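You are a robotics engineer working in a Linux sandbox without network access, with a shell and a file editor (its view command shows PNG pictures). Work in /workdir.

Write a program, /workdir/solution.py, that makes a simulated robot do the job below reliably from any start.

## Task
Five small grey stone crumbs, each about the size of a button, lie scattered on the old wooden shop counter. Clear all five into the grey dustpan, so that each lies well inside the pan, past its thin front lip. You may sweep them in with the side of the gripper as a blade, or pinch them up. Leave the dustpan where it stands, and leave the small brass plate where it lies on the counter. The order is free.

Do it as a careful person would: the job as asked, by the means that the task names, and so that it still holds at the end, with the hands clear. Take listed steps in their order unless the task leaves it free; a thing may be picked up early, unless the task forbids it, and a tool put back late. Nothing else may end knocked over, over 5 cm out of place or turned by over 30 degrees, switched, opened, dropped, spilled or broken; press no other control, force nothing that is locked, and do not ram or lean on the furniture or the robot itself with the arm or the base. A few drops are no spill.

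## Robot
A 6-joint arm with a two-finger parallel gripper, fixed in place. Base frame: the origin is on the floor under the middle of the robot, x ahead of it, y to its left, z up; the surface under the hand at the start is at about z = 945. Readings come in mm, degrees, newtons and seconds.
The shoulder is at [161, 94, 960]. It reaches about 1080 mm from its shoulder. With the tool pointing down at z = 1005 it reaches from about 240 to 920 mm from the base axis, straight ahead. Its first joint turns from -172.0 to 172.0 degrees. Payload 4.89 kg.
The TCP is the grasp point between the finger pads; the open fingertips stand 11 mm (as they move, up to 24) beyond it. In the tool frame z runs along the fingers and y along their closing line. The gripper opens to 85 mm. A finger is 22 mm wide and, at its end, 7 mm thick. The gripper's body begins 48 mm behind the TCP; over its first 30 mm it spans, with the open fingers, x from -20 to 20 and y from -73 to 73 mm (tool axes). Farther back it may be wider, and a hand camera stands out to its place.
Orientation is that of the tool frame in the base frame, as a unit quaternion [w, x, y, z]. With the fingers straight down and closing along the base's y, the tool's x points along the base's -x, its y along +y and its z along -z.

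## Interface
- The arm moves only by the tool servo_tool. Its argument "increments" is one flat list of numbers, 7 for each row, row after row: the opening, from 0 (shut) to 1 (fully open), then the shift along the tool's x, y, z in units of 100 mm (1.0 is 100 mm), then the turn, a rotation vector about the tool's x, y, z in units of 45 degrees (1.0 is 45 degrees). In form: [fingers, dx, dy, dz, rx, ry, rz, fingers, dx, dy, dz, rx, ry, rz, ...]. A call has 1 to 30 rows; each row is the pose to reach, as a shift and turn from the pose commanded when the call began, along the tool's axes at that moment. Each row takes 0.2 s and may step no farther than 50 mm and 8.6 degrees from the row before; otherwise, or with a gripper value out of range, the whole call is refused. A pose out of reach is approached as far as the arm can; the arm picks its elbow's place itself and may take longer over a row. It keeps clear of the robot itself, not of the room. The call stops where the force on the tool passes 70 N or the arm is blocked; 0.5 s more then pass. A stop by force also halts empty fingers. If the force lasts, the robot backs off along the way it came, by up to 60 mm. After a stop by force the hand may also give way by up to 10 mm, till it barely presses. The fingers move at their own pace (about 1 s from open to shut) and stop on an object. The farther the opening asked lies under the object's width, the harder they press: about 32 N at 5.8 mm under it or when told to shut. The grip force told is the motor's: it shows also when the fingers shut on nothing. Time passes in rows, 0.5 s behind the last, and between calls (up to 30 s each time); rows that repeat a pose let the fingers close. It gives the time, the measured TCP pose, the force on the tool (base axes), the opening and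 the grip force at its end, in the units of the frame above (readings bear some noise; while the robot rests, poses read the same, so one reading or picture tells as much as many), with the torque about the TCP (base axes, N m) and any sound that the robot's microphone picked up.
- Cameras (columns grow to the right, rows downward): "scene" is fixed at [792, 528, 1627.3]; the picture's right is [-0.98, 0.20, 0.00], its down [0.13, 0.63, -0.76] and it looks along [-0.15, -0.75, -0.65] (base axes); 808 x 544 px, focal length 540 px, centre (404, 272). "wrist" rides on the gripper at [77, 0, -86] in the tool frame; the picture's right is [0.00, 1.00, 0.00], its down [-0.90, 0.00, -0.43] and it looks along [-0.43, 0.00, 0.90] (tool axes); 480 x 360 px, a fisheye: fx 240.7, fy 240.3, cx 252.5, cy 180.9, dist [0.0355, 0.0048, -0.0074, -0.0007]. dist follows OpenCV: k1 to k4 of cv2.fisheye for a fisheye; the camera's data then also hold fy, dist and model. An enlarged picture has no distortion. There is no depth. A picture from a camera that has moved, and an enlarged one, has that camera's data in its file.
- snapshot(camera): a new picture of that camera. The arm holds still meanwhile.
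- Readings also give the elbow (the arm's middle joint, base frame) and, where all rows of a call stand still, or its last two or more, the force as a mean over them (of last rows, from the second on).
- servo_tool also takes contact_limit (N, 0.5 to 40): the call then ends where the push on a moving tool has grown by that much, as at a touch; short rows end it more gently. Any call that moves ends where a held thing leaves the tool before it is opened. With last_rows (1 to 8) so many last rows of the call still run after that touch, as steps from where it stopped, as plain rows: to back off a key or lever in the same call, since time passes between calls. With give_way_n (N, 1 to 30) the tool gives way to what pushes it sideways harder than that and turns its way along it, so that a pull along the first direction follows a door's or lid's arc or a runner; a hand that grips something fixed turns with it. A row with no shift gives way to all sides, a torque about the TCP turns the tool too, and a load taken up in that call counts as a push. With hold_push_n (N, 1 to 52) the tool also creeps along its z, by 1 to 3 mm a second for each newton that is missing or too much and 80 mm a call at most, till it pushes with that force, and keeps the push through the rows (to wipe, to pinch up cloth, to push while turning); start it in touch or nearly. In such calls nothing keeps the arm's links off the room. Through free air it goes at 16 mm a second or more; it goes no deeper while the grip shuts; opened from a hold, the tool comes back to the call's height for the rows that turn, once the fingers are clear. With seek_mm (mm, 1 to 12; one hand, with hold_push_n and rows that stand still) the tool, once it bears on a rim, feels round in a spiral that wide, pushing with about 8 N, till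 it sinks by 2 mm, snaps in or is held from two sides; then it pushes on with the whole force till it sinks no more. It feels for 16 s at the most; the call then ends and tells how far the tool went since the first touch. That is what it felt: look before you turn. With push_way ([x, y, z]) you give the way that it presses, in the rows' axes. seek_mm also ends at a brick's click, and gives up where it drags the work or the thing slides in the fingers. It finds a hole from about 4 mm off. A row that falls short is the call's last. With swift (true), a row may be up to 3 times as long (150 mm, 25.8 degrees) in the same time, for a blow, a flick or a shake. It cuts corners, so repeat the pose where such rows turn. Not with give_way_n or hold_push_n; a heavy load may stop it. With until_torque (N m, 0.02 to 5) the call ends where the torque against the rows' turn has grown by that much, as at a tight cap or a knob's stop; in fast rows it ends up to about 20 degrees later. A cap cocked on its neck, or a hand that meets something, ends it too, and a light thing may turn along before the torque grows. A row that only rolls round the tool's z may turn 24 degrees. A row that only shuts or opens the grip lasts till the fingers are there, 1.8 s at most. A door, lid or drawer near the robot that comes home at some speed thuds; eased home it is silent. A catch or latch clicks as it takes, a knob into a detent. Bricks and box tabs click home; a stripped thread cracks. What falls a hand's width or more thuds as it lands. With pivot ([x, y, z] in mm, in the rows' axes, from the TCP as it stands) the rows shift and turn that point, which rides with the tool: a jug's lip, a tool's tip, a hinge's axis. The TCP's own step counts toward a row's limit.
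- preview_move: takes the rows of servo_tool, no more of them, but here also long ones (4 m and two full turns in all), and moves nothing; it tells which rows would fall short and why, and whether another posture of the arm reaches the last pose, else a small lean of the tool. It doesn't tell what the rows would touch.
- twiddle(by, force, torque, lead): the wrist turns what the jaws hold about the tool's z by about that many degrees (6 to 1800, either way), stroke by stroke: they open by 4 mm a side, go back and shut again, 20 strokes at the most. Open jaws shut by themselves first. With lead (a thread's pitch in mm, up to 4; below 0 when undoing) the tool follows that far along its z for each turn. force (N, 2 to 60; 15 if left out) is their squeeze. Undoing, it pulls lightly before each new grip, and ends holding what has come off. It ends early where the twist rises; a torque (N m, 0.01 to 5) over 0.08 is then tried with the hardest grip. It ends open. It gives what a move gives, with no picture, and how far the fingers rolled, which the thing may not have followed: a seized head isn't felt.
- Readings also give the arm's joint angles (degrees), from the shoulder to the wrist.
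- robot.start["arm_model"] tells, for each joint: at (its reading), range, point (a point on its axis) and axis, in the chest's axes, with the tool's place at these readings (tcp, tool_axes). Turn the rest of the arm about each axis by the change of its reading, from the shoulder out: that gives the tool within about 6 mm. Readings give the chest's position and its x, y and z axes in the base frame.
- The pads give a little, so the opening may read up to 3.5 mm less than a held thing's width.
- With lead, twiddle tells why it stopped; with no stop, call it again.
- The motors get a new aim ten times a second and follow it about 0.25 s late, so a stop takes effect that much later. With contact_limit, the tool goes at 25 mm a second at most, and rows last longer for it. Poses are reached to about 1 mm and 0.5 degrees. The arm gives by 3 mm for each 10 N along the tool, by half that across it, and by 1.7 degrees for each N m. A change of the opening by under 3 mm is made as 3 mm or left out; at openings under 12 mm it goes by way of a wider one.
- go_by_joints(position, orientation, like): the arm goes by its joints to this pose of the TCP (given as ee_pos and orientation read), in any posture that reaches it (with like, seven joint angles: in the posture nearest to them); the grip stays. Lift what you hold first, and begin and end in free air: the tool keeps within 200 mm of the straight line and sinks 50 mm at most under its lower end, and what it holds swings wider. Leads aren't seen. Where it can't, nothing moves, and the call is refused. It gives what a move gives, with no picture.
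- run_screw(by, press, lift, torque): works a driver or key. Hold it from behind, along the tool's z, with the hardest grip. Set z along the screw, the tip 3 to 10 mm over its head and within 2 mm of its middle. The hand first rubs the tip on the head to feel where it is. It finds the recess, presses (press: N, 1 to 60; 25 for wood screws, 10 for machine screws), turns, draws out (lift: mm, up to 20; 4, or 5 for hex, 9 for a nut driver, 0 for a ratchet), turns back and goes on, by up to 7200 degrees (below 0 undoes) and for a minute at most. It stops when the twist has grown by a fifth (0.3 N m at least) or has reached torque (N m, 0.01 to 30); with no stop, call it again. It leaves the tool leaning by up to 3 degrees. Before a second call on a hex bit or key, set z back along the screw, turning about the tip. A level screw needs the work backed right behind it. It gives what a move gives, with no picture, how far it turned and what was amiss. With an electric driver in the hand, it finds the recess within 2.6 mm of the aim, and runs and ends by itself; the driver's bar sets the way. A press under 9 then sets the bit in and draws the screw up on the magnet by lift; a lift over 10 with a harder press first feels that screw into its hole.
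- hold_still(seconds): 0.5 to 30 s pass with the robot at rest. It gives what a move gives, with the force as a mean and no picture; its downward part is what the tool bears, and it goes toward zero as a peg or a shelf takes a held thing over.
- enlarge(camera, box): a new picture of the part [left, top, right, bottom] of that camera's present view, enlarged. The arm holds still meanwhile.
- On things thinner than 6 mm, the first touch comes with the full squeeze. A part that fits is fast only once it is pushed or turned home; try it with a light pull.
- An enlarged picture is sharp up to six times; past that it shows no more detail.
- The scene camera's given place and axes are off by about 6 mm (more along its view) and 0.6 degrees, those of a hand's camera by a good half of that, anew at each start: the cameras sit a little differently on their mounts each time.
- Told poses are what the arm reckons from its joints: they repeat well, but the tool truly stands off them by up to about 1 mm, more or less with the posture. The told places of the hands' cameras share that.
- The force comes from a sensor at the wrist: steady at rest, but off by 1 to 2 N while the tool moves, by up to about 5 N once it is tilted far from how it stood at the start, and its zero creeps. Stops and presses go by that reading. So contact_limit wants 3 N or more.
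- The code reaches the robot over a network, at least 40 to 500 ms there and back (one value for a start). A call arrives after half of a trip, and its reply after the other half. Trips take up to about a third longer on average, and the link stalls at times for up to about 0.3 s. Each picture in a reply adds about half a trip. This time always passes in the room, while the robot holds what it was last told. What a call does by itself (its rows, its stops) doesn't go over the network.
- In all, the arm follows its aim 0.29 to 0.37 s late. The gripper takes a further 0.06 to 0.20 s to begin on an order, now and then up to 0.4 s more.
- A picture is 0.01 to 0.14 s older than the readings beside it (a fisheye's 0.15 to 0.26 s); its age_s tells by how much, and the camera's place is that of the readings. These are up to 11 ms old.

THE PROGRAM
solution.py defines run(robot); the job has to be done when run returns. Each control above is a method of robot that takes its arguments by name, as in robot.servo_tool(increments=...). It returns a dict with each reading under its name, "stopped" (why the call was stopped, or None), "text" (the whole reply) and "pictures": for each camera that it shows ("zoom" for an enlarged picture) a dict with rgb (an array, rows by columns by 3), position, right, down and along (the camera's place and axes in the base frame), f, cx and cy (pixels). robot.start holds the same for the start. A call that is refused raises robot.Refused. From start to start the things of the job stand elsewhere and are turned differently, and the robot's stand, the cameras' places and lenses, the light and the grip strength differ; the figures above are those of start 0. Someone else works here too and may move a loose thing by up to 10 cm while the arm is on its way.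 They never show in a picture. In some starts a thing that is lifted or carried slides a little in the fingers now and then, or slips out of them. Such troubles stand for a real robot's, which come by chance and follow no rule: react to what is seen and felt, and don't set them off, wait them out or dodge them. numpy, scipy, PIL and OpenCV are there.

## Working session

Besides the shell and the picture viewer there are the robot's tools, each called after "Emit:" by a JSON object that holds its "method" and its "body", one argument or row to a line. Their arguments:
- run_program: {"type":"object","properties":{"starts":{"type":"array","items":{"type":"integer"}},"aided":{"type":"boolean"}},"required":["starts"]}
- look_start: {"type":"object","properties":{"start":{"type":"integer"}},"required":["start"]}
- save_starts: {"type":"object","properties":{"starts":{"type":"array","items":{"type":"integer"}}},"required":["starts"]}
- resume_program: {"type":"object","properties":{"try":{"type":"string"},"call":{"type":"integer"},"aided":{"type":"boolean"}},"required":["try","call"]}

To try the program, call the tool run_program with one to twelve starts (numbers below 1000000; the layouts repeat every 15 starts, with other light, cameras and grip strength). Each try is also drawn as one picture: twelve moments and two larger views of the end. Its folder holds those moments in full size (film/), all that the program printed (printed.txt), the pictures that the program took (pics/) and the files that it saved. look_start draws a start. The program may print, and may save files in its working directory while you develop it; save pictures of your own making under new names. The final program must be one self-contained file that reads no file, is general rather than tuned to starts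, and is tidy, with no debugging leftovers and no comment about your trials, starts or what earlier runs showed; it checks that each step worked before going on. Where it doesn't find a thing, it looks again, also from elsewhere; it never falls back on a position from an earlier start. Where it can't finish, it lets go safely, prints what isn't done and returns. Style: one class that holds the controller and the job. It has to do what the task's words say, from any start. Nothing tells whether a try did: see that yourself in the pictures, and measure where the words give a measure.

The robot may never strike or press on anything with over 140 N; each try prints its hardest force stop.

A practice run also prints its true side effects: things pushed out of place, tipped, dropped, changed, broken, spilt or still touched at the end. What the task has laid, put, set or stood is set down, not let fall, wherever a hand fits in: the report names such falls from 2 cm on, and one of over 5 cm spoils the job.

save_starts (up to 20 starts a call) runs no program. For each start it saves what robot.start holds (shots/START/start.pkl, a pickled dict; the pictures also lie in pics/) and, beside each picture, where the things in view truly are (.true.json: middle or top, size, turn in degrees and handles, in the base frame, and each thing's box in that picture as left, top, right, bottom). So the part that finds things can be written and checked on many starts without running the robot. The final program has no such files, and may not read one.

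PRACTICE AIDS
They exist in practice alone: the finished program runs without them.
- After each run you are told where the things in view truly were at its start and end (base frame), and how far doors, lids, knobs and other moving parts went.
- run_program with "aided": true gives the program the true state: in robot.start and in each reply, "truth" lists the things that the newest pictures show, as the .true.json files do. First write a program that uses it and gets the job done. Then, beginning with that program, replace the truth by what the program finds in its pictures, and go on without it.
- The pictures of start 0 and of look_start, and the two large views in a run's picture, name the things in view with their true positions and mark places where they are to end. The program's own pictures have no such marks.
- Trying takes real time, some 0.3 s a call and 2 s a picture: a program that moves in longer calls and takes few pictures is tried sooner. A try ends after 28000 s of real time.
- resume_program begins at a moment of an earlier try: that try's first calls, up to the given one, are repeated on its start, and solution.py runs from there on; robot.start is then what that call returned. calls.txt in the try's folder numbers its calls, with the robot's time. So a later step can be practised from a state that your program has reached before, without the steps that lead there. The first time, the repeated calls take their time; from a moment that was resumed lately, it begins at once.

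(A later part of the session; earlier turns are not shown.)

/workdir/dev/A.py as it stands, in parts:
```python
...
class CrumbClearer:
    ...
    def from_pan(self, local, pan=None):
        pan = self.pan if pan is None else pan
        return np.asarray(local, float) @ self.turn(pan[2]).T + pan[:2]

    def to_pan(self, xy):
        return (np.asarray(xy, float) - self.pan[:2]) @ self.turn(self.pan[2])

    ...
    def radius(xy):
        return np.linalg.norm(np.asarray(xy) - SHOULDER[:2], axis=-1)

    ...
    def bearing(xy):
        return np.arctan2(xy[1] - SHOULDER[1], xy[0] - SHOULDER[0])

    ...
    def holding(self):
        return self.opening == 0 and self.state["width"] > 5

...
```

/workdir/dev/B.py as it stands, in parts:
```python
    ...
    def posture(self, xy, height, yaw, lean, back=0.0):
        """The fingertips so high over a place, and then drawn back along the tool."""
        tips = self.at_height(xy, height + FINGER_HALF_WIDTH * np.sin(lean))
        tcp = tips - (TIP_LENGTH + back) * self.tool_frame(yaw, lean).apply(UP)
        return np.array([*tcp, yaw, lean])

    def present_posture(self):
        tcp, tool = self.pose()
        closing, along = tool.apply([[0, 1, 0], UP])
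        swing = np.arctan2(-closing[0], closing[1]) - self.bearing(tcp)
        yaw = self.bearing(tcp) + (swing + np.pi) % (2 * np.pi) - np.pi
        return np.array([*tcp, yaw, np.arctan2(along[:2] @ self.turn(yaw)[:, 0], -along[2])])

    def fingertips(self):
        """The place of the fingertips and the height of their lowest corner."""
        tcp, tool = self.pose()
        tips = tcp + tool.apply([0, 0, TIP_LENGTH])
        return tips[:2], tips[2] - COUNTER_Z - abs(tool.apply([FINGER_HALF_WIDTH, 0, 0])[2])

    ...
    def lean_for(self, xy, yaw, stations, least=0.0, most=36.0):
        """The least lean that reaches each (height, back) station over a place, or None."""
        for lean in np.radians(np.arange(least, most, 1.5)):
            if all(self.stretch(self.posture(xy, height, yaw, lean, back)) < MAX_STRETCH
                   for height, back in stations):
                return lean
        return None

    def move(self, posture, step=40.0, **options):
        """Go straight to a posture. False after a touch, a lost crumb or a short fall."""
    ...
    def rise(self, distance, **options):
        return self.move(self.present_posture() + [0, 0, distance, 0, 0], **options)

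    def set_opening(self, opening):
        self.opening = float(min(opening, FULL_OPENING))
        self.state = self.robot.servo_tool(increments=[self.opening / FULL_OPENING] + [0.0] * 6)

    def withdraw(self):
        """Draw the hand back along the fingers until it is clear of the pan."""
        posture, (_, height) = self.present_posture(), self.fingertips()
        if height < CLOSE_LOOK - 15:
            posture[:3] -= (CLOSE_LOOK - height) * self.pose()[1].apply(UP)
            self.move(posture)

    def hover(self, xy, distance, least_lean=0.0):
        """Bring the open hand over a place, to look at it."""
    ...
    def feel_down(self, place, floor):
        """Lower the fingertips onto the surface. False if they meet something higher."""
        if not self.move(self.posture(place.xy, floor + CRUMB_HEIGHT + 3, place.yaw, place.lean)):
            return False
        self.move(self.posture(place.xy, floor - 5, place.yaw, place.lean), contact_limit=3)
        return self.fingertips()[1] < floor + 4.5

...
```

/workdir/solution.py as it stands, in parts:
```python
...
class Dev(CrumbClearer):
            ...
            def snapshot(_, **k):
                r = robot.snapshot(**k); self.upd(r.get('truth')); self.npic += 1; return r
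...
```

View /workdir/runs/009_start0/film.png

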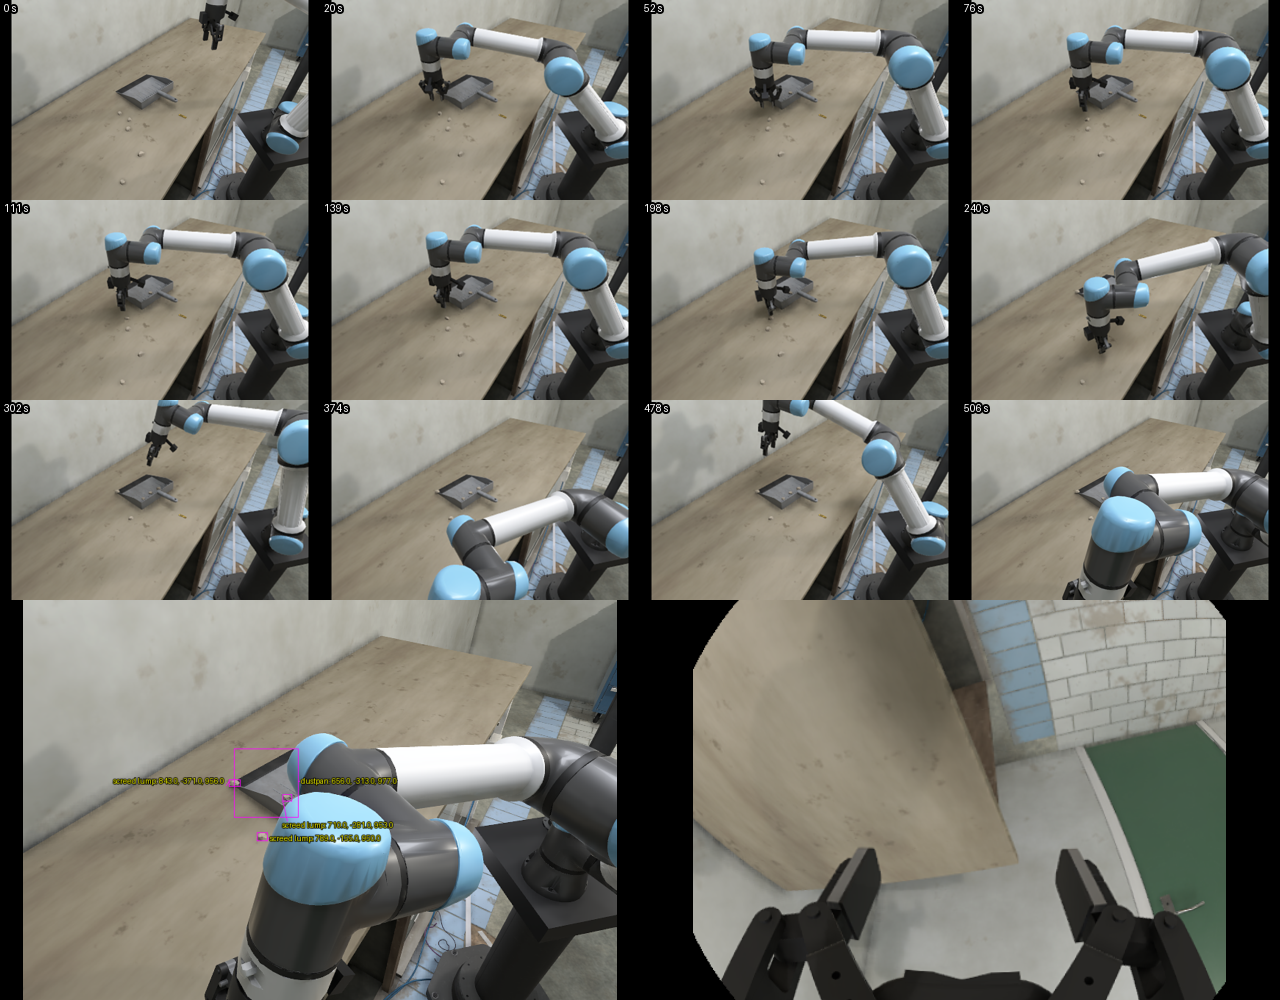

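```bash
cd /workdir; sed -n 58,120p dev/exp2.py; grep -h "RES\|TRY\|EXP" runs/006*/printed.txt | cut -c1-150 | head -50; ls runs/009_start0/pics | sed -n 40,50p; python3 -c "
import json
for s in (0,2,7,15,17,22):
    th=json.load(open(f'shots/{s}/pics/000_scene.true.json'))['things']
    print(s,[t['size'] for t in th if 'lump' in t['name']])
print(th[0])"
```

```text
          for off in (-40, -20, 0, 20, 40):
           for press in (0, 2.5):
            if not first: t = s.T(t['size'])
            while True:
                c2 = np.array([*t['centre'][:2], 0.])
                rad = np.arctan2(c2[1], c2[0] - 60)
                yaw = (np.radians(t['yaw'] + off) - rad + np.pi / 2) % np.pi - np.pi / 2 + rad
                R = orient(yaw)
                if first: s.move(c2 + [0, 0, 1040], R, grip=42 / 85)
                s.move(c2 + [0, 0, 1000], R, grip=42 / 85)
                s.move(c2 + [0, 0, 985], R)
                if first: s.shot('wrist', 'low')
                t2 = s.T(t['size'])
                if np.hypot(*(np.array(t2['centre'][:2]) - c2[:2])) < 3: break
                t = t2
                s.move(c2 + [0, 0, 1010], R)
            first = False
            s.move(c2 + [0, 0, 955], R, contact_limit=3)
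            z0 = s.last['ee_pos'][2]
            if press: s.move(s.pose()[0] - [0, 0, press], R)
            s.fingers(0.0)
            l = s.last
            a = 'z0 %.1f z1 %.1f Fz %.1f w %.1f g %.0f' % (z0, l['ee_pos'][2], l['force'][2], l['width'], l['gripper_force'])
            s.move(c2 + [0, 0, 1000], R)
            if s.last['width'] > 3:
                s.move(c2 + [-100, 0, 1000], R)
                s.move(c2 + [0, 0, 1000], R)
            print('RESULT', t['size'][0], off, press, a, 'wend', s.last['width'], s.T(t['size'])['centre'][2] - s.last['ee_pos'][2] // 1, s.T(t['size'])['tilt'])
            if s.last['width'] > 3:
                s.move(c2 + [0, 0, 960], R, contact_limit=3)
                s.fingers(40 / 85)
            s.move(c2 + [0, 0, 1000], R)
          s.move(c2 + [0, 0, 1040], R)

def run(robot):
    Job(robot).run()
RESULT 27.0 -40 0 z0 967.0 z1 968.7 Fz 5.3 w 21.2 g 34 wend 0.0 -49.0 0
RESULT 27.0 -40 2.5 z0 967.1 z1 969.0 Fz 1.4 w 21.2 g 34 wend 0.0 -49.0 0
RESULT 27.0 -20 0 z0 967.1 z1 969.0 Fz 6.4 w 18.8 g 34 wend 17.2 -21.0 1
RESULT 27.0 -20 2.5 z0 967.4 z1 970.0 Fz 2.6 w 17.2 g 34 wend 17.2 -20.0 2
RESULT 27.0 0 0 z0 967.1 z1 968.8 Fz 6.0 w 17.6 g 34 wend 17.2 -18.0 3
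RESULT 27.0 0 2.5 z0 967.0 z1 968.9 Fz 11.7 w 17.2 g 34 wend 17.2 -20.0 1
RESULT 27.0 20 0 z0 967.5 z1 970.0 Fz 7.5 w 18.8 g 34 wend 17.2 -20.0 10
RESULT 27.0 20 2.5 z0 966.9 z1 969.2 Fz 9.5 w 20.0 g 34 wend 16.8 -22.0 4
RESULT 27.0 40 0 z0 967.3 z1 973.2 Fz 13.1 w 16.8 g 34 wend 0.0 -43.0 0
RESULT 27.0 40 2.5 z0 967.1 z1 969.9 Fz 13.3 w 20.8 g 33 wend 0.0 -44.0 0
RESULT 29.0 -40 0 z0 967.1 z1 968.8 Fz 4.8 w 20.4 g 34 wend 20.4 -18.0 0
RESULT 29.0 -40 2.5 z0 967.0 z1 968.9 Fz 11.9 w 20.4 g 34 wend 20.4 -18.0 0
RESULT 29.0 -20 0 z0 967.7 z1 970.4 Fz 8.6 w 17.6 g 34 wend 0.0 -46.0 0
RESULT 29.0 -20 2.5 z0 967.2 z1 969.1 Fz 12.1 w 18.8 g 34 wend 0.0 -44.0 0
RESULT 29.0 0 0 z0 967.2 z1 969.3 Fz 6.5 w 18.8 g 34 wend 0.0 -47.0 0
RESULT 29.0 0 2.5 z0 967.1 z1 969.1 Fz 11.8 w 18.8 g 34 wend 0.0 -45.0 0
RESULT 29.0 20 0 z0 967.2 z1 970.4 Fz 9.1 w 17.6 g 34 wend 0.0 -45.0 0
RESULT 29.0 20 2.5 z0 967.1 z1 969.7 Fz 12.2 w 18.0 g 34 wend 0.0 -44.0 0
RESULT 29.0 40 0 z0 967.1 z1 969.6 Fz 6.6 w 21.6 g 34 wend 0.0 -46.0 0
RESULT 29.0 40 2.5 z0 967.0 z1 973.2 Fz 19.8 w 16.0 g 28 wend 0.0 -45.0 0
RESULT 32.0 -40 0 z0 967.0 z1 968.9 Fz 5.4 w 24.4 g 34 wend 24.4 -18.0 1
RESULT 32.0 -40 2.5 z0 967.1 z1 968.7 Fz 10.3 w 24.4 g 34 wend 24.4 -18.0 1
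RESULT 32.0 -20 0 z0 968.2 z1 971.9 Fz 12.1 w 18.4 g 34 wend 0.0 -44.0 0
RESULT 32.0 -20 2.5 z0 967.0 z1 969.2 Fz 10.0 w 23.2 g 29 wend 0.0 -45.0 0
RESULT 32.0 0 0 z0 967.0 z1 969.1 Fz 5.1 w 19.2 g 34 wend 18.4 -20.0 6
RESULT 32.0 0 2.5 z0 967.1 z1 969.0 Fz 11.4 w 19.2 g 34 wend 17.2 -21.0 5
RESULT 32.0 20 0 z0 966.9 z1 969.0 Fz 6.2 w 20.4 g 33 wend 17.2 -22.0 3
RESULT 32.0 20 2.5 z0 966.8 z1 969.0 Fz 10.8 w 20.4 g 34 wend 18.0 -20.0 6
RESULT 32.0 40 0 z0 967.1 z1 969.1 Fz 6.3 w 20.8 g 34 wend 20.4 -19.0 1
RESULT 32.0 40 2.5 z0 967.7 z1 969.0 Fz 11.4 w 21.2 g 33 wend 20.8 -18.0 1
RESULT 24.0 -40 0 z0 967.3 z1 969.3 Fz 3.4 w 18.4 g 34 wend 0.0 -47.0 0
RESULT 24.0 -40 2.5 z0 967.0 z1 969.1 Fz 9.0 w 18.4 g 33 wend 0.0 -45.0 0
RESULT 24.0 -20 0 z0 967.0 z1 969.6 Fz 5.8 w 15.6 g 34 wend 14.8 -20.0 2
RESULT 24.0 -20 2.5 z0 967.2 z1 969.1 Fz 7.7 w 16.0 g 34 wend 14.8 -20.0 2
RESULT 24.0 0 0 z0 967.2 z1 969.0 Fz 3.7 w 15.2 g 33 wend 15.2 -19.0 2
RESULT 24.0 0 2.5 z0 966.9 z1 969.2 Fz 8.0 w 15.2 g 34 wend 15.2 -19.0 0
RESULT 24.0 20 0 z0 966.9 z1 970.4 Fz 7.1 w 15.6 g 34 wend 0.0 -45.0 0
RESULT 24.0 20 2.5 z0 967.1 z1 969.7 Fz 10.1 w 16.0 g 33 wend 0.0 -44.0 0
RESULT 24.0 40 0 z0 967.2 z1 969.5 Fz 5.6 w 18.4 g 34 wend 0.0 -46.0 0
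RESULT 24.0 40 2.5 z0 967.2 z1 969.1 Fz 8.5 w 18.8 g 33 wend 0.0 -45.0 0
RESULT 30.0 -40 0 z0 967.1 z1 971.6 Fz 9.5 w 23.6 g 33 wend 0.0 -45.0 0
RESULT 30.0 -40 2.5 z0 967.2 z1 969.9 Fz 11.5 w 25.6 g 34 wend 0.0 -43.0 0
RESULT 30.0 -20 0 z0 967.2 z1 970.7 Fz 7.7 w 24.4 g 34 wend 0.0 -45.0 0
RESULT 30.0 -20 2.5 z0 967.0 z1 968.9 Fz 8.3 w 26.4 g 28 wend 0.0 -45.0 0
RESULT 30.0 0 0 z0 967.3 z1 969.2 Fz 3.0 w 22.4 g 34 wend 22.4 -18.0 1
RESULT 30.0 0 2.5 z0 967.0 z1 969.0 Fz 8.8 w 22.4 g 35 wend 22.4 -18.0 1
RESULT 30.0 20 0 z0 968.0 z1 968.9 Fz 4.7 w 23.2 g 34 wend 22.8 -18.0 2
RESULT 30.0 20 2.5 z0 967.3 z1 968.7 Fz 9.6 w 23.2 g 34 wend 22.8 -18.0 2
RESULT 30.0 40 0 z0 966.8 z1 968.7 Fz 4.6 w 23.2 g 34 wend 22.8 -18.0 4
RESULT 30.0 40 2.5 z0 967.5 z1 968.7 Fz 9.9 w 23.2 g 34 wend 22.4 -19.0 4
019_zoom.png
022_wrist.json
022_wrist.png
023_zoom.json
023_zoom.png
025_zoom.json
025_zoom.png
026_zoom.json
026_zoom.png
029_zoom.json
029_zoom.png
0 [[27.0, 19.0, 9.0], [29.0, 21.0, 10.0], [32.0, 23.0, 11.0], [24.0, 16.0, 9.0], [30.0, 25.0, 11.0]]
2 [[27.0, 19.0, 9.0], [29.0, 21.0, 10.0], [32.0, 23.0, 11.0], [24.0, 16.0, 9.0], [30.0, 25.0, 11.0]]
7 [[27.0, 19.0, 9.0], [29.0, 21.0, 10.0], [32.0, 23.0, 11.0], [24.0, 16.0, 9.0], [30.0, 25.0, 11.0]]
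15 [[27.0, 19.0, 9.0], [29.0, 21.0, 10.0], [32.0, 23.0, 11.0], [24.0, 16.0, 9.0], [30.0, 25.0, 11.0]]
17 [[27.0, 19.0, 9.0], [29.0, 21.0, 10.0], [32.0, 23.0, 11.0], [24.0, 16.0, 9.0], [30.0, 25.0, 11.0]]
22 [[27.0, 19.0, 9.0], [29.0, 21.0, 10.0], [32.0, 23.0, 11.0], [24.0, 16.0, 9.0], [30.0, 25.0, 11.0]]
{'name': 'screed lump', 'centre': [484.0, -115.0, 949.0], 'size': [27.0, 19.0, 9.0], 'yaw': 36.0, 'tilt': 0, 'foot_top_z': [945.0, 954.0], 'box': [444, 320, 457, 331]}
```

```bash
cd /workdir; cat > dev/X0.py <<'E'


class Exp(CrumbClearer):
    def __init__(self, robot):
        super().__init__(robot); self.f = open('log.txt', 'w'); self.T = {}; self.upd(robot.start)
        self.counter = np.array([.707, -.707]), 0, 2000
        t = self.T['dustpan']; y = np.radians(t['yaw'])
        self.pan = np.array([*(np.array(t['centre'][:2]) - 42 * np.array([np.cos(y), np.sin(y)])), y])
    def upd(self, r):
        for t in r['truth']: self.T[int(t['size'][0]) if 'lump' in t['name'] else t['name']] = t
    def see(self, cam='wrist'):
        self.upd(self.robot.snapshot(camera=cam))
    def p(self, *a): print(*a, file=self.f, flush=True)
    def xy(self, k): return np.array(self.T[k]['centre'][:2])
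    def wrap(self, yaw, xy):
        b = self.bearing(xy); return (yaw - b + np.pi / 2) % np.pi - np.pi / 2 + b
    def straddle(self, k, off, opening=42):
        while True:
            xy = self.xy(k); yaw = self.wrap(np.radians(self.T[k]['yaw'] + off), xy)
            lean = self.lean_for(xy, yaw, [(30, 0), (0, 60)], most=45)
            self.opening = opening
            self.move(self.posture(xy, 0, yaw, lean, 30 if np.linalg.norm(self.fingertips()[0] - xy) < 30 else 70)); self.see()
            if np.linalg.norm(self.xy(k) - xy) < 3: break
        g = SimpleNamespace(xy=xy, yaw=yaw, lean=lean)
        self.feel_down(g, 0)
        return g
    def brief(self):
        s = self.state
        return 'w%.1f g%.0f Fz%.1f h%.1f' % (s['width'], s['gripper_force'], s['force'][2], self.fingertips()[1])
E
cat > dev/X1.py <<'E'
    def run(self):
        k = 29
        for off in (-40, 0, 30):
            for mode in ('shut', 'g0.8', 'g0', 'g-1.5', 'twiddle4', 'twiddle10'):
                g = self.straddle(k, off); a = ''
                if mode == 'shut':
                    self.set_opening(0); w0 = self.state['width']
                elif mode[0] == 'g':
                    self.set_opening(w0 + float(mode[1:]) + 6); self.set_opening(w0 + float(mode[1:]))
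                else:
                    self.state = self.robot.twiddle(by=-6, force=float(mode[7:]), lead=-0.5)
                    a = self.state['text'][:150].replace('\n', ' '); self.opening = self.state['width'] - 0.3
                a += self.brief()
                self.rise(28); b = self.brief()
                self.move(self.present_posture() + [-60, 0, 0, 0, 0]); self.move(self.present_posture() + [60, 0, 0, 0, 0])
                self.see(); up = self.T[k]['centre'][2] > 960
                self.p(off, mode, a, '|', b, '|', self.brief(), 'UP' if up else '--', self.T[k]['centre'][2], self.T[k]['tilt'])
                if up:
                    self.rise(-32, contact_limit=3); self.set_opening(40); self.rise(30); self.see()

def run(robot):
    Exp(robot).run()
E
cat dev/A.py dev/B.py dev/X0.py dev/X1.py > solution.py
```

```text
(no output)
```

Emit:
{"method": "run_program", "body": {
  "starts": [0,2],
  "aided": true
}}

```text
start 0: the program crashed; ended at 98 s after 62 calls; force stops 0; side effects: rubble is still touched; picture: runs/010_start0/film.png
truly, at the start (base frame, mm): screed lump middle [838.0, -199.0, 949.0], turned 92.0 degrees; dustpan middle [656.0, -313.0, 977.0], turned -55.0 degrees; screed lump middle [797.0, -149.0, 950.0], turned 87.0 degrees; screed lump middle [768.0, 52.0, 950.0], turned -173.0 degrees; screed lump middle [847.0, 156.0, 950.0], turned -40.0 degrees; screed lump middle [808.0, -91.0, 950.0], turned -120.0 degrees; brass hanger plate middle [544.0, -121.0, 946.0], turned 135.0 degrees
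truly, at the end (base frame, mm): screed lump middle [838.0, -199.0, 949.0], turned 92.0 degrees; dustpan middle [656.0, -313.0, 977.0], turned -55.0 degrees; screed lump middle [802.0, -154.0, 951.0], turned 47.0 degrees; screed lump middle [768.0, 52.0, 950.0], turned -173.0 degrees; screed lump middle [847.0, 156.0, 950.0], turned -40.0 degrees; screed lump middle [808.0, -91.0, 950.0], turned -120.0 degrees; brass hanger plate middle [544.0, -121.0, 946.0], turned 135.0 degrees
Traceback (most recent call last):
  File "solution.py", line 927, in run
    Exp(robot).run()
    ~~~~~~~~~~~~~~^^
  File "solution.py", line 919, in run
    self.rise(28); b = self.brief()
    ~~~~~~~~~^^^^
  File "solution.py", line 514, in rise
    return self.move(self.present_posture() + [0, 0, distance, 0, 0], **options)
           ~~~~~~~~~^^^^^^^^^^^^^^^^^^^^^^^^^^^^^^^^^^^^^^^^^^^^^^^^^^^^^^^^^^^^
  File "solution.py", line 505, in move
    self.state = self.robot.servo_tool(increments=rows, **options)
                 ~~~~~~~~~~~~~~~~~~~~~^^^^^^^^^^^^^^^^^^^^^^^^^^^^
Refused: -0.003529411764705882 is not a number from 0 to 1

start 2: the program crashed; ended at 162 s after 112 calls; force stops 0; side effects: rubble is still touched; picture: runs/010_start2/film.png
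truly, at the start (base frame, mm): screed lump middle [721.0, -281.0, 949.0], turned 13.0 degrees; dustpan middle [681.0, -572.0, 977.0], turned 97.0 degrees; screed lump middle [552.0, -45.0, 950.0], turned 83.0 degrees; screed lump middle [401.0, -236.0, 950.0], turned -80.0 degrees; screed lump middle [674.0, -148.0, 950.0], turned 141.0 degrees; screed lump middle [836.0, -304.0, 950.0], turned 93.0 degrees
truly, at the end (base frame, mm): screed lump middle [721.0, -281.0, 949.0], turned 13.0 degrees; dustpan middle [681.0, -572.0, 977.0], turned 97.0 degrees; screed lump middle [563.0, -57.0, 950.0], turned 53.0 degrees; screed lump middle [401.0, -236.0, 950.0], turned -80.0 degrees; screed lump middle [674.0, -148.0, 950.0], turned 141.0 degrees; screed lump middle [836.0, -304.0, 950.0], turned 93.0 degrees; brass hanger plate middle [349.0, -315.0, 946.0], turned 135.0 degrees
Traceback (most recent call last):
  File "solution.py", line 927, in run
    Exp(robot).run()
    ~~~~~~~~~~~~~~^^
  File "solution.py", line 919, in run
    self.rise(28); b = self.brief()
    ~~~~~~~~~^^^^
  File "solution.py", line 514, in rise
    return self.move(self.present_posture() + [0, 0, distance, 0, 0], **options)
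           ~~~~~~~~~^^^^^^^^^^^^^^^^^^^^^^^^^^^^^^^^^^^^^^^^^^^^^^^^^^^^^^^^^^^^
  File "solution.py", line 505, in move
    self.state = self.robot.servo_tool(increments=rows, **options)
                 ~~~~~~~~~~~~~~~~~~~~~^^^^^^^^^^^^^^^^^^^^^^^^^^^^
Refused: -0.003529411764705882 is not a number from 0 to 1
```

```bash
cd /workdir; cat runs/010*/log.txt | cut -c1-300
```

```text
-40 shut w20.1 g32 Fz4.0 h-0.8 | w0.0 g26 Fz-0.5 h24.7 | w0.0 g25 Fz0.0 h25.0 -- 950.0 0
-40 g0.8 w20.5 g0 Fz3.7 h-0.7 | w20.5 g0 Fz0.3 h25.1 | w20.5 g0 Fz-1.1 h25.1 -- 950.0 0
-40 g0 w20.5 g2 Fz0.4 h-0.6 | w20.5 g2 Fz-0.8 h27.6 | w20.5 g2 Fz-0.1 h26.7 UP 977.0 0
-40 g-1.5 w20.5 g18 Fz4.6 h-0.6 | w20.5 g18 Fz0.7 h24.8 | w20.5 g18 Fz-0.7 h25.1 UP 976.0 0
-40 twiddle4 clock: 72.5 ee_pos: [800.8, -150.8, 967.9] orientation: [0.001, -0.25, 0.968, 0.0] force: [0.0, 0.3, 0.0] mean force: [-0.3, 0.22, 0.91] moment: [-0.0w29.7 g0 Fz0.0 h-1.1 | w30.0 g0 Fz-0.8 h27.3 | w30.0 g0 Fz-0.7 h27.2 -- 950.0 0
-40 shut w20.0 g30 Fz5.8 h0.1 | w0.0 g22 Fz-0.1 h26.0 | w0.0 g22 Fz0.0 h24.8 -- 950.0 0
-40 g0.8 w20.5 g3 Fz4.8 h0.2 | w20.5 g2 Fz0.0 h25.8 | w20.5 g2 Fz-0.1 h25.7 UP 976.0 0
-40 g0 w20.5 g0 Fz5.8 h-0.1 | w20.5 g0 Fz-0.5 h26.1 | w20.5 g0 Fz0.5 h26.0 -- 950.0 0
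-40 g-1.5 w20.5 g16 Fz5.4 h-0.0 | w20.5 g17 Fz-0.1 h26.1 | w20.5 g17 Fz0.0 h26.3 UP 976.0 1
-40 twiddle4 clock: 77.1 ee_pos: [553.2, -47.9, 968.7] orientation: [0.001, -0.259, 0.966, -0.001] force: [0.2, 0.0, 0.4] mean force: [-0.03, 0.27, 0.69] moment: [w29.7 g0 Fz0.4 h-0.3 | w29.7 g0 Fz-0.4 h28.0 | w29.7 g0 Fz0.1 h27.9 -- 950.0 0
-40 twiddle10 clock: 93.0 ee_pos: [555.6, -49.1, 968.7] orientation: [-0.003, -0.296, 0.955, -0.001] force: [0.0, 0.1, 0.5] mean force: [0.16, 0.27, 2.2] moment: [-w29.7 g0 Fz0.5 h-0.4 | w29.7 g0 Fz-0.3 h27.9 | w29.7 g0 Fz0.1 h28.1 -- 950.0 0
0 shut w16.8 g30 Fz9.9 h2.3 | w0.0 g25 Fz-0.3 h25.9 | w0.0 g24 Fz0.1 h26.0 -- 950.0 0
0 g0.8 w16.3 g26 Fz7.9 h3.0 | w17.2 g0 Fz-0.1 h27.7 | w17.2 g0 Fz-0.3 h27.8 -- 950.0 0
0 g0 w18.9 g17 Fz5.0 h0.3 | w17.2 g0 Fz-0.2 h27.9 | w17.2 g0 Fz-0.7 h27.6 -- 950.0 0
0 g-1.5 w18.9 g17 Fz5.2 h0.4 | w14.7 g0 Fz-0.2 h28.2 | w14.7 g0 Fz0.1 h28.2 -- 950.0 0
```

```bash
cd /workdir; cat > dev/X1.py <<'E'
    def gentle(self, start, lo, hi):
        asked = start; tr = []
        def go(o):
            self.set_opening(max(o, 0)); s = self.state
            tr.append('%.1f>%.1f/%.0f' % (o, s['width'], s['gripper_force'])); return s['width'], s['gripper_force']
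        w, f = go(asked)
        for _ in range(8):
            if lo <= f <= hi or asked < 9: break
            if f < 1.5: asked -= 3.1
            else:
                asked += (f - (lo + hi) / 2) / 10
                self.set_opening(asked + 4)
            w, f = go(asked)
        return ' '.join(tr)
    def run(self):
        for k in (29, 24, 27, 30, 32):
            if self.radius(self.xy(k)) > 860: continue
            for off in (-45, -22, 0, 22, 45):
                g = self.straddle(k, off, 42)
                t = self.T[k]['size']; a = np.radians(off)
                tr = self.gentle(np.hypot(t[0] * np.sin(a), t[1] * np.cos(a)) + 1.5, 3, 9)
                a = self.brief()
                self.rise(28); b = self.brief()
                self.move(self.present_posture() + [-60, 0, 0, 0, 0]); self.move(self.present_posture() + [60, 0, 0, 0, 0])
                self.see(); up = self.T[k]['centre'][2] > 960
                self.p(k, off, 'UP' if up else '--', tr, '|', a, '|', b, '|', self.brief(), self.T[k]['centre'][2], self.T[k]['tilt'])
                if up:
                    self.rise(-32, contact_limit=3); self.set_opening(42); self.rise(30); self.see()
            self.rise(50)

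def run(robot):
    Exp(robot).run()
E
cat dev/A.py dev/B.py dev/X0.py dev/X1.py > solution.py
```

```text
(no output)
```

Emit:
{"method": "run_program", "body": {
  "starts": [0,2],
  "aided": true
}}

```text
start 0: the program ran to its end; ended at 603 s after 430 calls; force stops 0; side effects: none; picture: runs/011_start0/film.png
truly, at the start (base frame, mm): screed lump middle [838.0, -199.0, 949.0], turned 92.0 degrees; dustpan middle [656.0, -313.0, 977.0], turned -55.0 degrees; screed lump middle [797.0, -149.0, 950.0], turned 87.0 degrees; screed lump middle [768.0, 52.0, 950.0], turned -173.0 degrees; screed lump middle [847.0, 156.0, 950.0], turned -40.0 degrees; screed lump middle [808.0, -91.0, 950.0], turned -120.0 degrees; brass hanger plate middle [544.0, -121.0, 946.0], turned 135.0 degrees
truly, at the end (base frame, mm): screed lump middle [834.0, -195.0, 949.0], turned 104.0 degrees; dustpan middle [656.0, -313.0, 977.0], turned -55.0 degrees; screed lump middle [804.0, -151.0, 950.0], turned 101.0 degrees; screed lump middle [798.0, 49.0, 950.0], turned -18.0 degrees; screed lump middle [846.0, 157.0, 950.0], turned -36.0 degrees; screed lump middle [809.0, -88.0, 950.0], turned -157.0 degrees; brass hanger plate middle [544.0, -121.0, 946.0], turned 135.0 degrees

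start 2: the program ran to its end; ended at 552 s after 366 calls; force stops 0; side effects: none; picture: runs/011_start2/film.png
truly, at the start (base frame, mm): screed lump middle [721.0, -281.0, 949.0], turned 13.0 degrees; dustpan middle [681.0, -572.0, 977.0], turned 97.0 degrees; screed lump middle [552.0, -45.0, 950.0], turned 83.0 degrees; screed lump middle [401.0, -236.0, 950.0], turned -80.0 degrees; screed lump middle [674.0, -148.0, 950.0], turned 141.0 degrees; screed lump middle [836.0, -304.0, 950.0], turned 93.0 degrees
truly, at the end (base frame, mm): screed lump middle [717.0, -289.0, 949.0], turned 29.0 degrees; dustpan middle [681.0, -572.0, 977.0], turned 97.0 degrees; screed lump middle [557.0, -50.0, 950.0], turned 114.0 degrees; screed lump middle [399.0, -237.0, 950.0], turned -91.0 degrees; screed lump middle [672.0, -150.0, 950.0], turned 151.0 degrees; screed lump middle [836.0, -304.0, 950.0], turned 104.0 degrees; brass hanger plate middle [349.0, -315.0, 946.0], turned 135.0 degrees
```

```bash
cd /workdir; cat runs/011*/log.txt | sed 's/Fz[-0-9.]* //g' | cut -c1-200
```

```text
29 -45 UP 26.8>26.7/0 23.7>24.1/0 20.6>20.5/7 | w20.5 g7 h-0.8 | w20.1 g5 h25.1 | w20.1 g5 h25.3 976.0 1
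29 -22 -- 23.8>23.8/0 20.7>19.5/5 | w19.5 g5 h-0.8 | w20.8 g0 h27.0 | w20.8 g0 h27.3 950.0 0
29 0 -- 22.5>22.8/1 19.4>19.1/0 16.3>18.8/17 17.4>18.2/1 14.3>15.2/16 15.3>15.2/0 12.2>13.5/4 | w13.5 g4 h5.1 | w11.9 g0 h33.2 | w11.9 g0 h32.7 950.0 0
29 22 -- 23.8>24.1/0 20.7>20.1/7 | w20.1 g7 h-0.5 | w21.1 g0 h25.6 | w21.1 g0 h24.8 950.0 0
29 45 -- 26.8>27.1/0 23.7>22.4/2 23.3>23.1/0 20.2>21.4/17 21.3>22.4/3 | w22.4 g3 h-0.3 | w20.8 g0 h27.4 | w20.8 g0 h27.0 950.0 0
24 -45 UP 21.9>22.1/0 18.8>18.8/6 | w18.8 g6 h-0.7 | w18.8 g6 h25.2 | w18.8 g6 h24.5 975.0 0
24 -22 UP 18.8>18.5/0 15.7>15.5/0 12.6>15.2/17 13.7>15.2/32 16.3>16.8/0 13.2>15.2/17 14.3>15.2/3 14.0>24.1/0 10.9>15.2/18 | w15.2 g18 h-0.5 | w15.2 g18 h27.1 | w15.2 g18 h27.0 977.0 0
24 0 UP 17.5>17.2/1 14.4>15.2/10 14.8>15.2/2 14.4>15.2/3 14.0>15.2/4 | w15.2 g4 h-0.5 | w15.2 g4 h27.5 | w15.2 g3 h27.2 977.0 0
24 22 UP 18.8>19.1/0 15.7>14.5/0 12.6>15.2/18 13.9>15.2/26 15.9>15.5/0 12.8>15.2/17 13.9>15.2/28 16.1>16.5/0 13.0>15.2/18 | w15.2 g18 h-0.3 | w15.2 g18 h27.2 | w15.2 g19 h27.0 977.0 0
24 45 -- 21.9>21.4/0 18.8>18.8/8 | w18.8 g8 h-0.9 | w20.1 g0 h25.2 | w20.1 g0 h24.6 950.0 0
27 -45 UP 24.8>25.1/1 21.7>21.4/6 | w21.4 g6 h-0.8 | w21.4 g5 h24.8 | w21.4 g5 h25.4 975.0 0
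27 -22 -- 21.8>22.1/0 18.7>19.5/10 19.1>19.5/0 16.0>18.2/18 17.2>17.5/0 14.1>17.2/18 15.3>17.2/17 16.5>17.2/2 16.1>17.2/32 | w17.2 g32 h-0.4 | w16.5 g0 h28.3 | w16.5 g0 h26.8 949.0 0
27 0 UP 20.5>20.8/1 17.4>17.5/2 16.9>17.5/1 13.8>17.2/18 15.1>17.2/16 16.1>17.2/32 18.7>19.1/0 15.6>17.5/17 16.7>17.2/2 | w17.2 g2 h-0.4 | w17.2 g2 h24.9 | w17.2 g2 h24.5 975.0 0
27 22 UP 21.8>20.8/11 22.3>22.4/0 19.2>20.1/2 18.8>19.5/2 18.4>19.5/2 18.1>18.2/0 15.0>17.2/19 16.3>17.2/3 | w17.2 g3 h0.3 | w17.2 g2 h28.2 | w17.2 g3 h27.7 977.0 0
27 45 -- 24.8>25.1/1 21.7>22.4/8 | w22.4 g8 h-0.8 | w22.4 g0 h25.4 | w22.4 g0 h24.8 949.0 0
30 -45 -- 29.1>29.7/0 26.0>26.1/6 | w26.1 g6 h-0.1 | w26.4 g0 h25.6 | w26.4 g0 h25.0 950.0 0
30 -22 -- 27.3>27.7/1 24.2>23.1/24 25.9>27.1/3 25.6>26.4/2 25.2>26.1/2 24.8>25.7/2 24.4>24.8/1 21.3>24.1/17 22.4>20.1/22 | w20.1 g22 h4.1 | w22.8 g0 h32.0 | w22.8 g0 h31.3 950.0 0
30 0 UP 26.5>26.7/1 23.4>22.4/4 | w22.4 g4 h-0.8 | w22.4 g4 h25.1 | w22.4 g4 h25.4 976.0 0
30 22 -- 27.3>27.7/1 24.2>23.1/4 | w23.1 g4 h-0.6 | w24.4 g0 h25.4 | w24.4 g0 h24.8 950.0 0
30 45 UP 29.1>29.7/1 26.0>26.4/0 22.9>23.1/7 | w23.1 g7 h-0.8 | w22.4 g5 h24.9 | w22.4 g5 h24.9 975.0 2
32 -45 -- 29.4>28.7/0 26.3>26.7/0 23.2>24.1/29 25.5>25.1/0 22.4>24.4/18 23.6>24.4/2 23.2>24.4/3 22.9>24.8/5 | w24.8 g5 h-0.9 | w22.8 g0 h26.9 | w22.8 g0 h27.1 950.0 176
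32 -22 UP 26.0>26.4/1 22.9>23.8/1 19.8>22.1/18 21.0>22.1/8 | w22.1 g8 h-0.6 | w22.1 g8 h25.8 | w22.1 g9 h25.1 975.0 176
32 0 UP 24.5>25.1/1 21.4>21.4/0 18.3>20.8/18 19.5>20.8/3 19.2>21.4/1 16.1>20.5/18 17.2>20.5/18 18.4>20.5/18 19.7>20.8/2 | w20.8 g2 h-0.4 | w20.8 g3 h27.5 | w20.5 g3 h26.6 977.0 176
32 22 -- 26.0>26.4/1 22.9>25.7/19 24.1>26.1/4 | w26.1 g4 h-0.7 | w24.4 g0 h26.9 | w24.4 g0 h27.0 950.0 176
32 45 UP 29.4>29.7/1 26.3>25.7/7 | w25.7 g7 h-1.0 | w25.7 g8 h25.5 | w25.7 g7 h25.7 976.0 175
29 -45 UP 26.8>26.9/0 23.7>24.4/0 20.6>20.5/5 | w20.5 g5 h-0.0 | w20.5 g5 h26.3 | w20.5 g4 h26.0 976.0 0
29 -22 -- 23.8>23.9/1 20.7>19.6/3 | w19.6 g3 h0.1 | w21.2 g0 h26.4 | w21.2 g0 h25.9 950.0 0
29 0 -- 22.5>22.3/0 19.4>19.1/7 | w19.1 g7 h0.1 | w19.1 g0 h26.2 | w19.1 g0 h26.0 950.0 0
29 22 -- 23.8>24.4/0 20.7>20.5/5 | w20.5 g5 h-0.1 | w21.2 g0 h26.0 | w21.2 g0 h26.3 950.0 0
29 45 -- 26.8>26.9/1 23.7>22.1/0 20.6>22.1/10 21.0>21.2/0 17.9>18.4/0 14.8>23.9/0 11.7>14.0/17 12.8>12.4/0 9.7>9.9/0 | w9.9 g0 h10.0 | w10.3 g0 h36.8 | w10.3 g0 h36.8 950.0 0
24 -45 UP 21.9>22.3/1 18.8>18.9/6 | w18.9 g6 h0.2 | w18.9 g6 h25.8 | w18.9 g6 h25.3 975.0 0
24 -22 UP 18.8>19.1/0 15.7>16.8/8 | w16.8 g8 h0.3 | w14.7 g3 h26.5 | w14.7 g3 h25.6 972.0 1
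24 0 UP 17.5>17.9/1 14.4>15.2/9 | w15.2 g9 h0.3 | w15.2 g8 h26.2 | w15.2 g8 h25.2 975.0 1
24 22 UP 18.8>18.9/1 15.7>16.8/21 17.3>17.7/0 14.2>23.9/0 11.1>15.2/18 12.3>15.2/18 13.5>15.2/18 14.7>15.2/2 14.4>15.2/3 | w15.2 g3 h0.1 | w15.2 g2 h25.5 | w15.2 g2 h26.1 975.0 0
24 45 -- 21.9>22.3/1 18.8>18.9/6 | w18.9 g6 h0.0 | w19.1 g0 h25.9 | w19.1 g0 h25.2 950.0 0
27 -45 UP 24.8>25.5/1 21.7>21.6/0 18.6>21.2/18 19.8>21.2/23 21.6>21.6/5 | w21.6 g5 h-0.0 | w21.6 g5 h26.7 | w21.6 g4 h25.8 975.0 1
27 -22 UP 21.8>22.3/1 18.7>19.6/8 | w19.6 g8 h0.5 | w18.4 g5 h26.4 | w18.4 g5 h25.9 974.0 5
27 0 UP 20.5>20.0/0 17.4>17.7/9 | w17.7 g9 h-0.0 | w17.7 g7 h26.4 | w17.7 g7 h25.5 975.0 1
27 22 -- 21.8>22.1/0 18.7>18.9/0 15.6>17.2/17 16.7>17.7/2 16.3>17.7/3 16.0>17.2/17 17.0>17.7/1 13.9>17.2/17 15.0>17.2/17 | w17.2 g17 h0.5 | w14.5 g0 h28.8 | w14.5 g0 h28.1 949.0 0
27 45 -- 24.8>24.8/1 21.7>22.1/8 | w22.1 g8 h0.6 | w21.6 g0 h28.1 | w21.6 g0 h28.3 949.0 0
30 -45 -- 29.1>29.9/1 26.0>26.9/2 25.6>26.9/8 | w26.9 g8 h-0.2 | w23.2 g0 h25.7 | w26.5 g0 h26.5 950.0 0
30 -22 -- 27.3>27.6/0 24.2>25.5/16 25.2>24.8/0 22.1>24.8/1 19.0>24.8/1 15.9>18.9/15 16.8>14.0/2 16.4>16.3/0 13.3>13.1/0 | w13.1 g0 h9.3 | w13.1 g0 h30.3 | w13.1 g0 h31.0 950.0 0
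30 0 UP 26.5>26.9/0 23.4>23.2/0 20.3>22.3/16 21.3>22.3/7 | w22.3 g7 h-0.1 | w22.3 g6 h25.6 | w22.3 g7 h26.4 976.0 0
30 22 -- 27.3>27.1/1 24.2>23.2/5 | w23.2 g5 h-0.2 | w24.4 g0 h28.2 | w24.4 g0 h28.0 950.0 0
30 45 UP 29.1>29.2/1 26.0>26.5/0 22.9>22.8/6 | w22.8 g6 h-0.1 | w22.1 g4 h25.5 | w22.1 g4 h26.6 975.0 5
32 -45 UP 29.4>29.2/0 26.3>26.9/0 23.2>24.4/30 25.5>25.3/0 22.4>24.4/17 23.5>24.4/8 | w24.4 g8 h-0.1 | w24.4 g7 h28.2 | w24.4 g7 h27.3 978.0 0
32 -22 -- 26.0>26.0/1 22.9>21.2/4 | w21.2 g4 h1.3 | w23.2 g0 h28.1 | w23.2 g0 h27.3 950.0 0
32 0 -- 24.5>24.4/0 21.4>20.0/4 | w20.0 g4 h0.2 | w21.6 g0 h25.9 | w21.6 g0 h26.0 950.0 0
32 22 -- 26.0>26.0/1 22.9>23.2/0 19.8>20.5/7 | w20.5 g7 h0.2 | w20.5 g0 h26.1 | w20.5 g0 h25.1 950.0 0
32 45 -- 29.4>29.7/0 26.3>23.7/1 23.2>23.7/1 20.1>21.2/3 | w21.2 g3 h-0.0 | w19.6 g0 h28.0 | w19.6 g0 h28.1 950.0 0
```

```bash
cd /workdir; cat > dev/X1.py <<'E'
    def rep(self, k, tag):
        self.see()
        t = self.T['dustpan']
        self.p('  ', tag, self.brief(), 'F', self.state['force'], 'crumb', self.to_pan(self.xy(k)).round(), self.T[k]['centre'][2], self.T[k]['tilt'], 'tips', self.to_pan(self.fingertips()[0]).round(), 'pan', (self.to_pan(t['centre'][:2]) - [42, 0]).round(), t['yaw'])
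    def go(self, local, h, yaw, step, **kw):
        xy = self.from_pan(local); lean = self.lean_for(xy, yaw, [(10, 0)])
        ok = self.move(self.posture(xy, h, yaw, lean), step=step, **kw)
        if not ok: self.p('    stop', self.state['stopped'], self.to_pan(self.fingertips()[0]).round())
    def run(self):
        for k, off, mode, y in ((29, 10, 'slide', 60), (30, -45, 'slide', -60), (27, 45, 'fork', 30), (24, 45, 'fork', -30), (32, 22, 'fork', 0)):
            self.p(k, off, mode)
            self.withdraw(); self.hover(self.xy(k), 85); self.see()
            g = self.straddle(k, off, 42); h0 = self.fingertips()[1]
            self.set_opening(0); self.rep(k, 'shut h0 %.1f' % h0)
            here = self.to_pan(g.xy)
            if here[0] < 260: self.go([260, here[1]], h0 + 2, g.yaw, 16)
            self.go([260, y], h0 + 2, g.yaw, 16); self.rep(k, 'slid')
            if mode == 'slide' and self.holding():
                self.go([230, y], h0 + 2, g.yaw, 8)
                self.go([185, y], h0 + 6.5, g.yaw, 8); self.rep(k, 'lip')
                self.go([70, y], h0 + 7.5, g.yaw, 12); self.rep(k, 'in')
                self.set_opening(40); self.withdraw(); self.rep(k, 'end')
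                continue
            self.set_opening(40); self.rise(30); self.see()
            c = self.to_pan(self.xy(k)); yaw = self.wrap(self.pan[2], self.xy(k))
            self.opening = 10
            self.go(c + [34, 0], 25, yaw, 40)
            self.go(c + [34, 0], 8, yaw, 40)
            self.go(c + [34, 0], -6, yaw, 40, contact_limit=3); h0 = self.fingertips()[1]
            self.go(c + [34, 0], h0 + 2.5, yaw, 40); self.rep(k, 'behind h0 %.1f' % h0)
            self.go([228, c[1]], h0 + 2.5, yaw, 8); self.rep(k, 'edge')
            self.go([181, c[1]], h0 + 6.5, yaw, 8); self.rep(k, 'lip')
            self.go([95, c[1]], h0 + 6.5, yaw, 12); self.rep(k, 'in')
            self.go([103, c[1]], h0 + 8, yaw, 12)
            self.withdraw(); self.rep(k, 'end')

def run(robot):
    Exp(robot).run()
E
cat dev/A.py dev/B.py dev/X0.py dev/X1.py > solution.py
```

```text
(no output)
```

Emit:
{"method": "run_program", "body": {
  "starts": [2],
  "aided": true
}}

```text
start 2: the program ran to its end; ended at 220 s after 138 calls; force stops 4, the hardest at 70 N; side effects: dustpan was pushed out of place; picture: runs/012_start2/film.png
truly, at the start (base frame, mm): screed lump middle [721.0, -281.0, 949.0], turned 13.0 degrees; dustpan middle [681.0, -572.0, 977.0], turned 97.0 degrees; screed lump middle [552.0, -45.0, 950.0], turned 83.0 degrees; screed lump middle [401.0, -236.0, 950.0], turned -80.0 degrees; screed lump middle [674.0, -148.0, 950.0], turned 141.0 degrees; screed lump middle [836.0, -304.0, 950.0], turned 93.0 degrees
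truly, at the end (base frame, mm): screed lump middle [741.0, -468.0, 949.0], turned 42.0 degrees; dustpan middle [694.0, -667.0, 977.0], turned 99.0 degrees; screed lump middle [620.0, -556.0, 956.0], turned 141.0 degrees; screed lump middle [454.0, -566.0, 950.0], turned -46.0 degrees; screed lump middle [716.0, -444.0, 950.0], turned 177.0 degrees; screed lump middle [847.0, -490.0, 950.0], turned 104.0 degrees; brass hanger plate middle [349.0, -315.0, 946.0], turned 135.0 degrees
```

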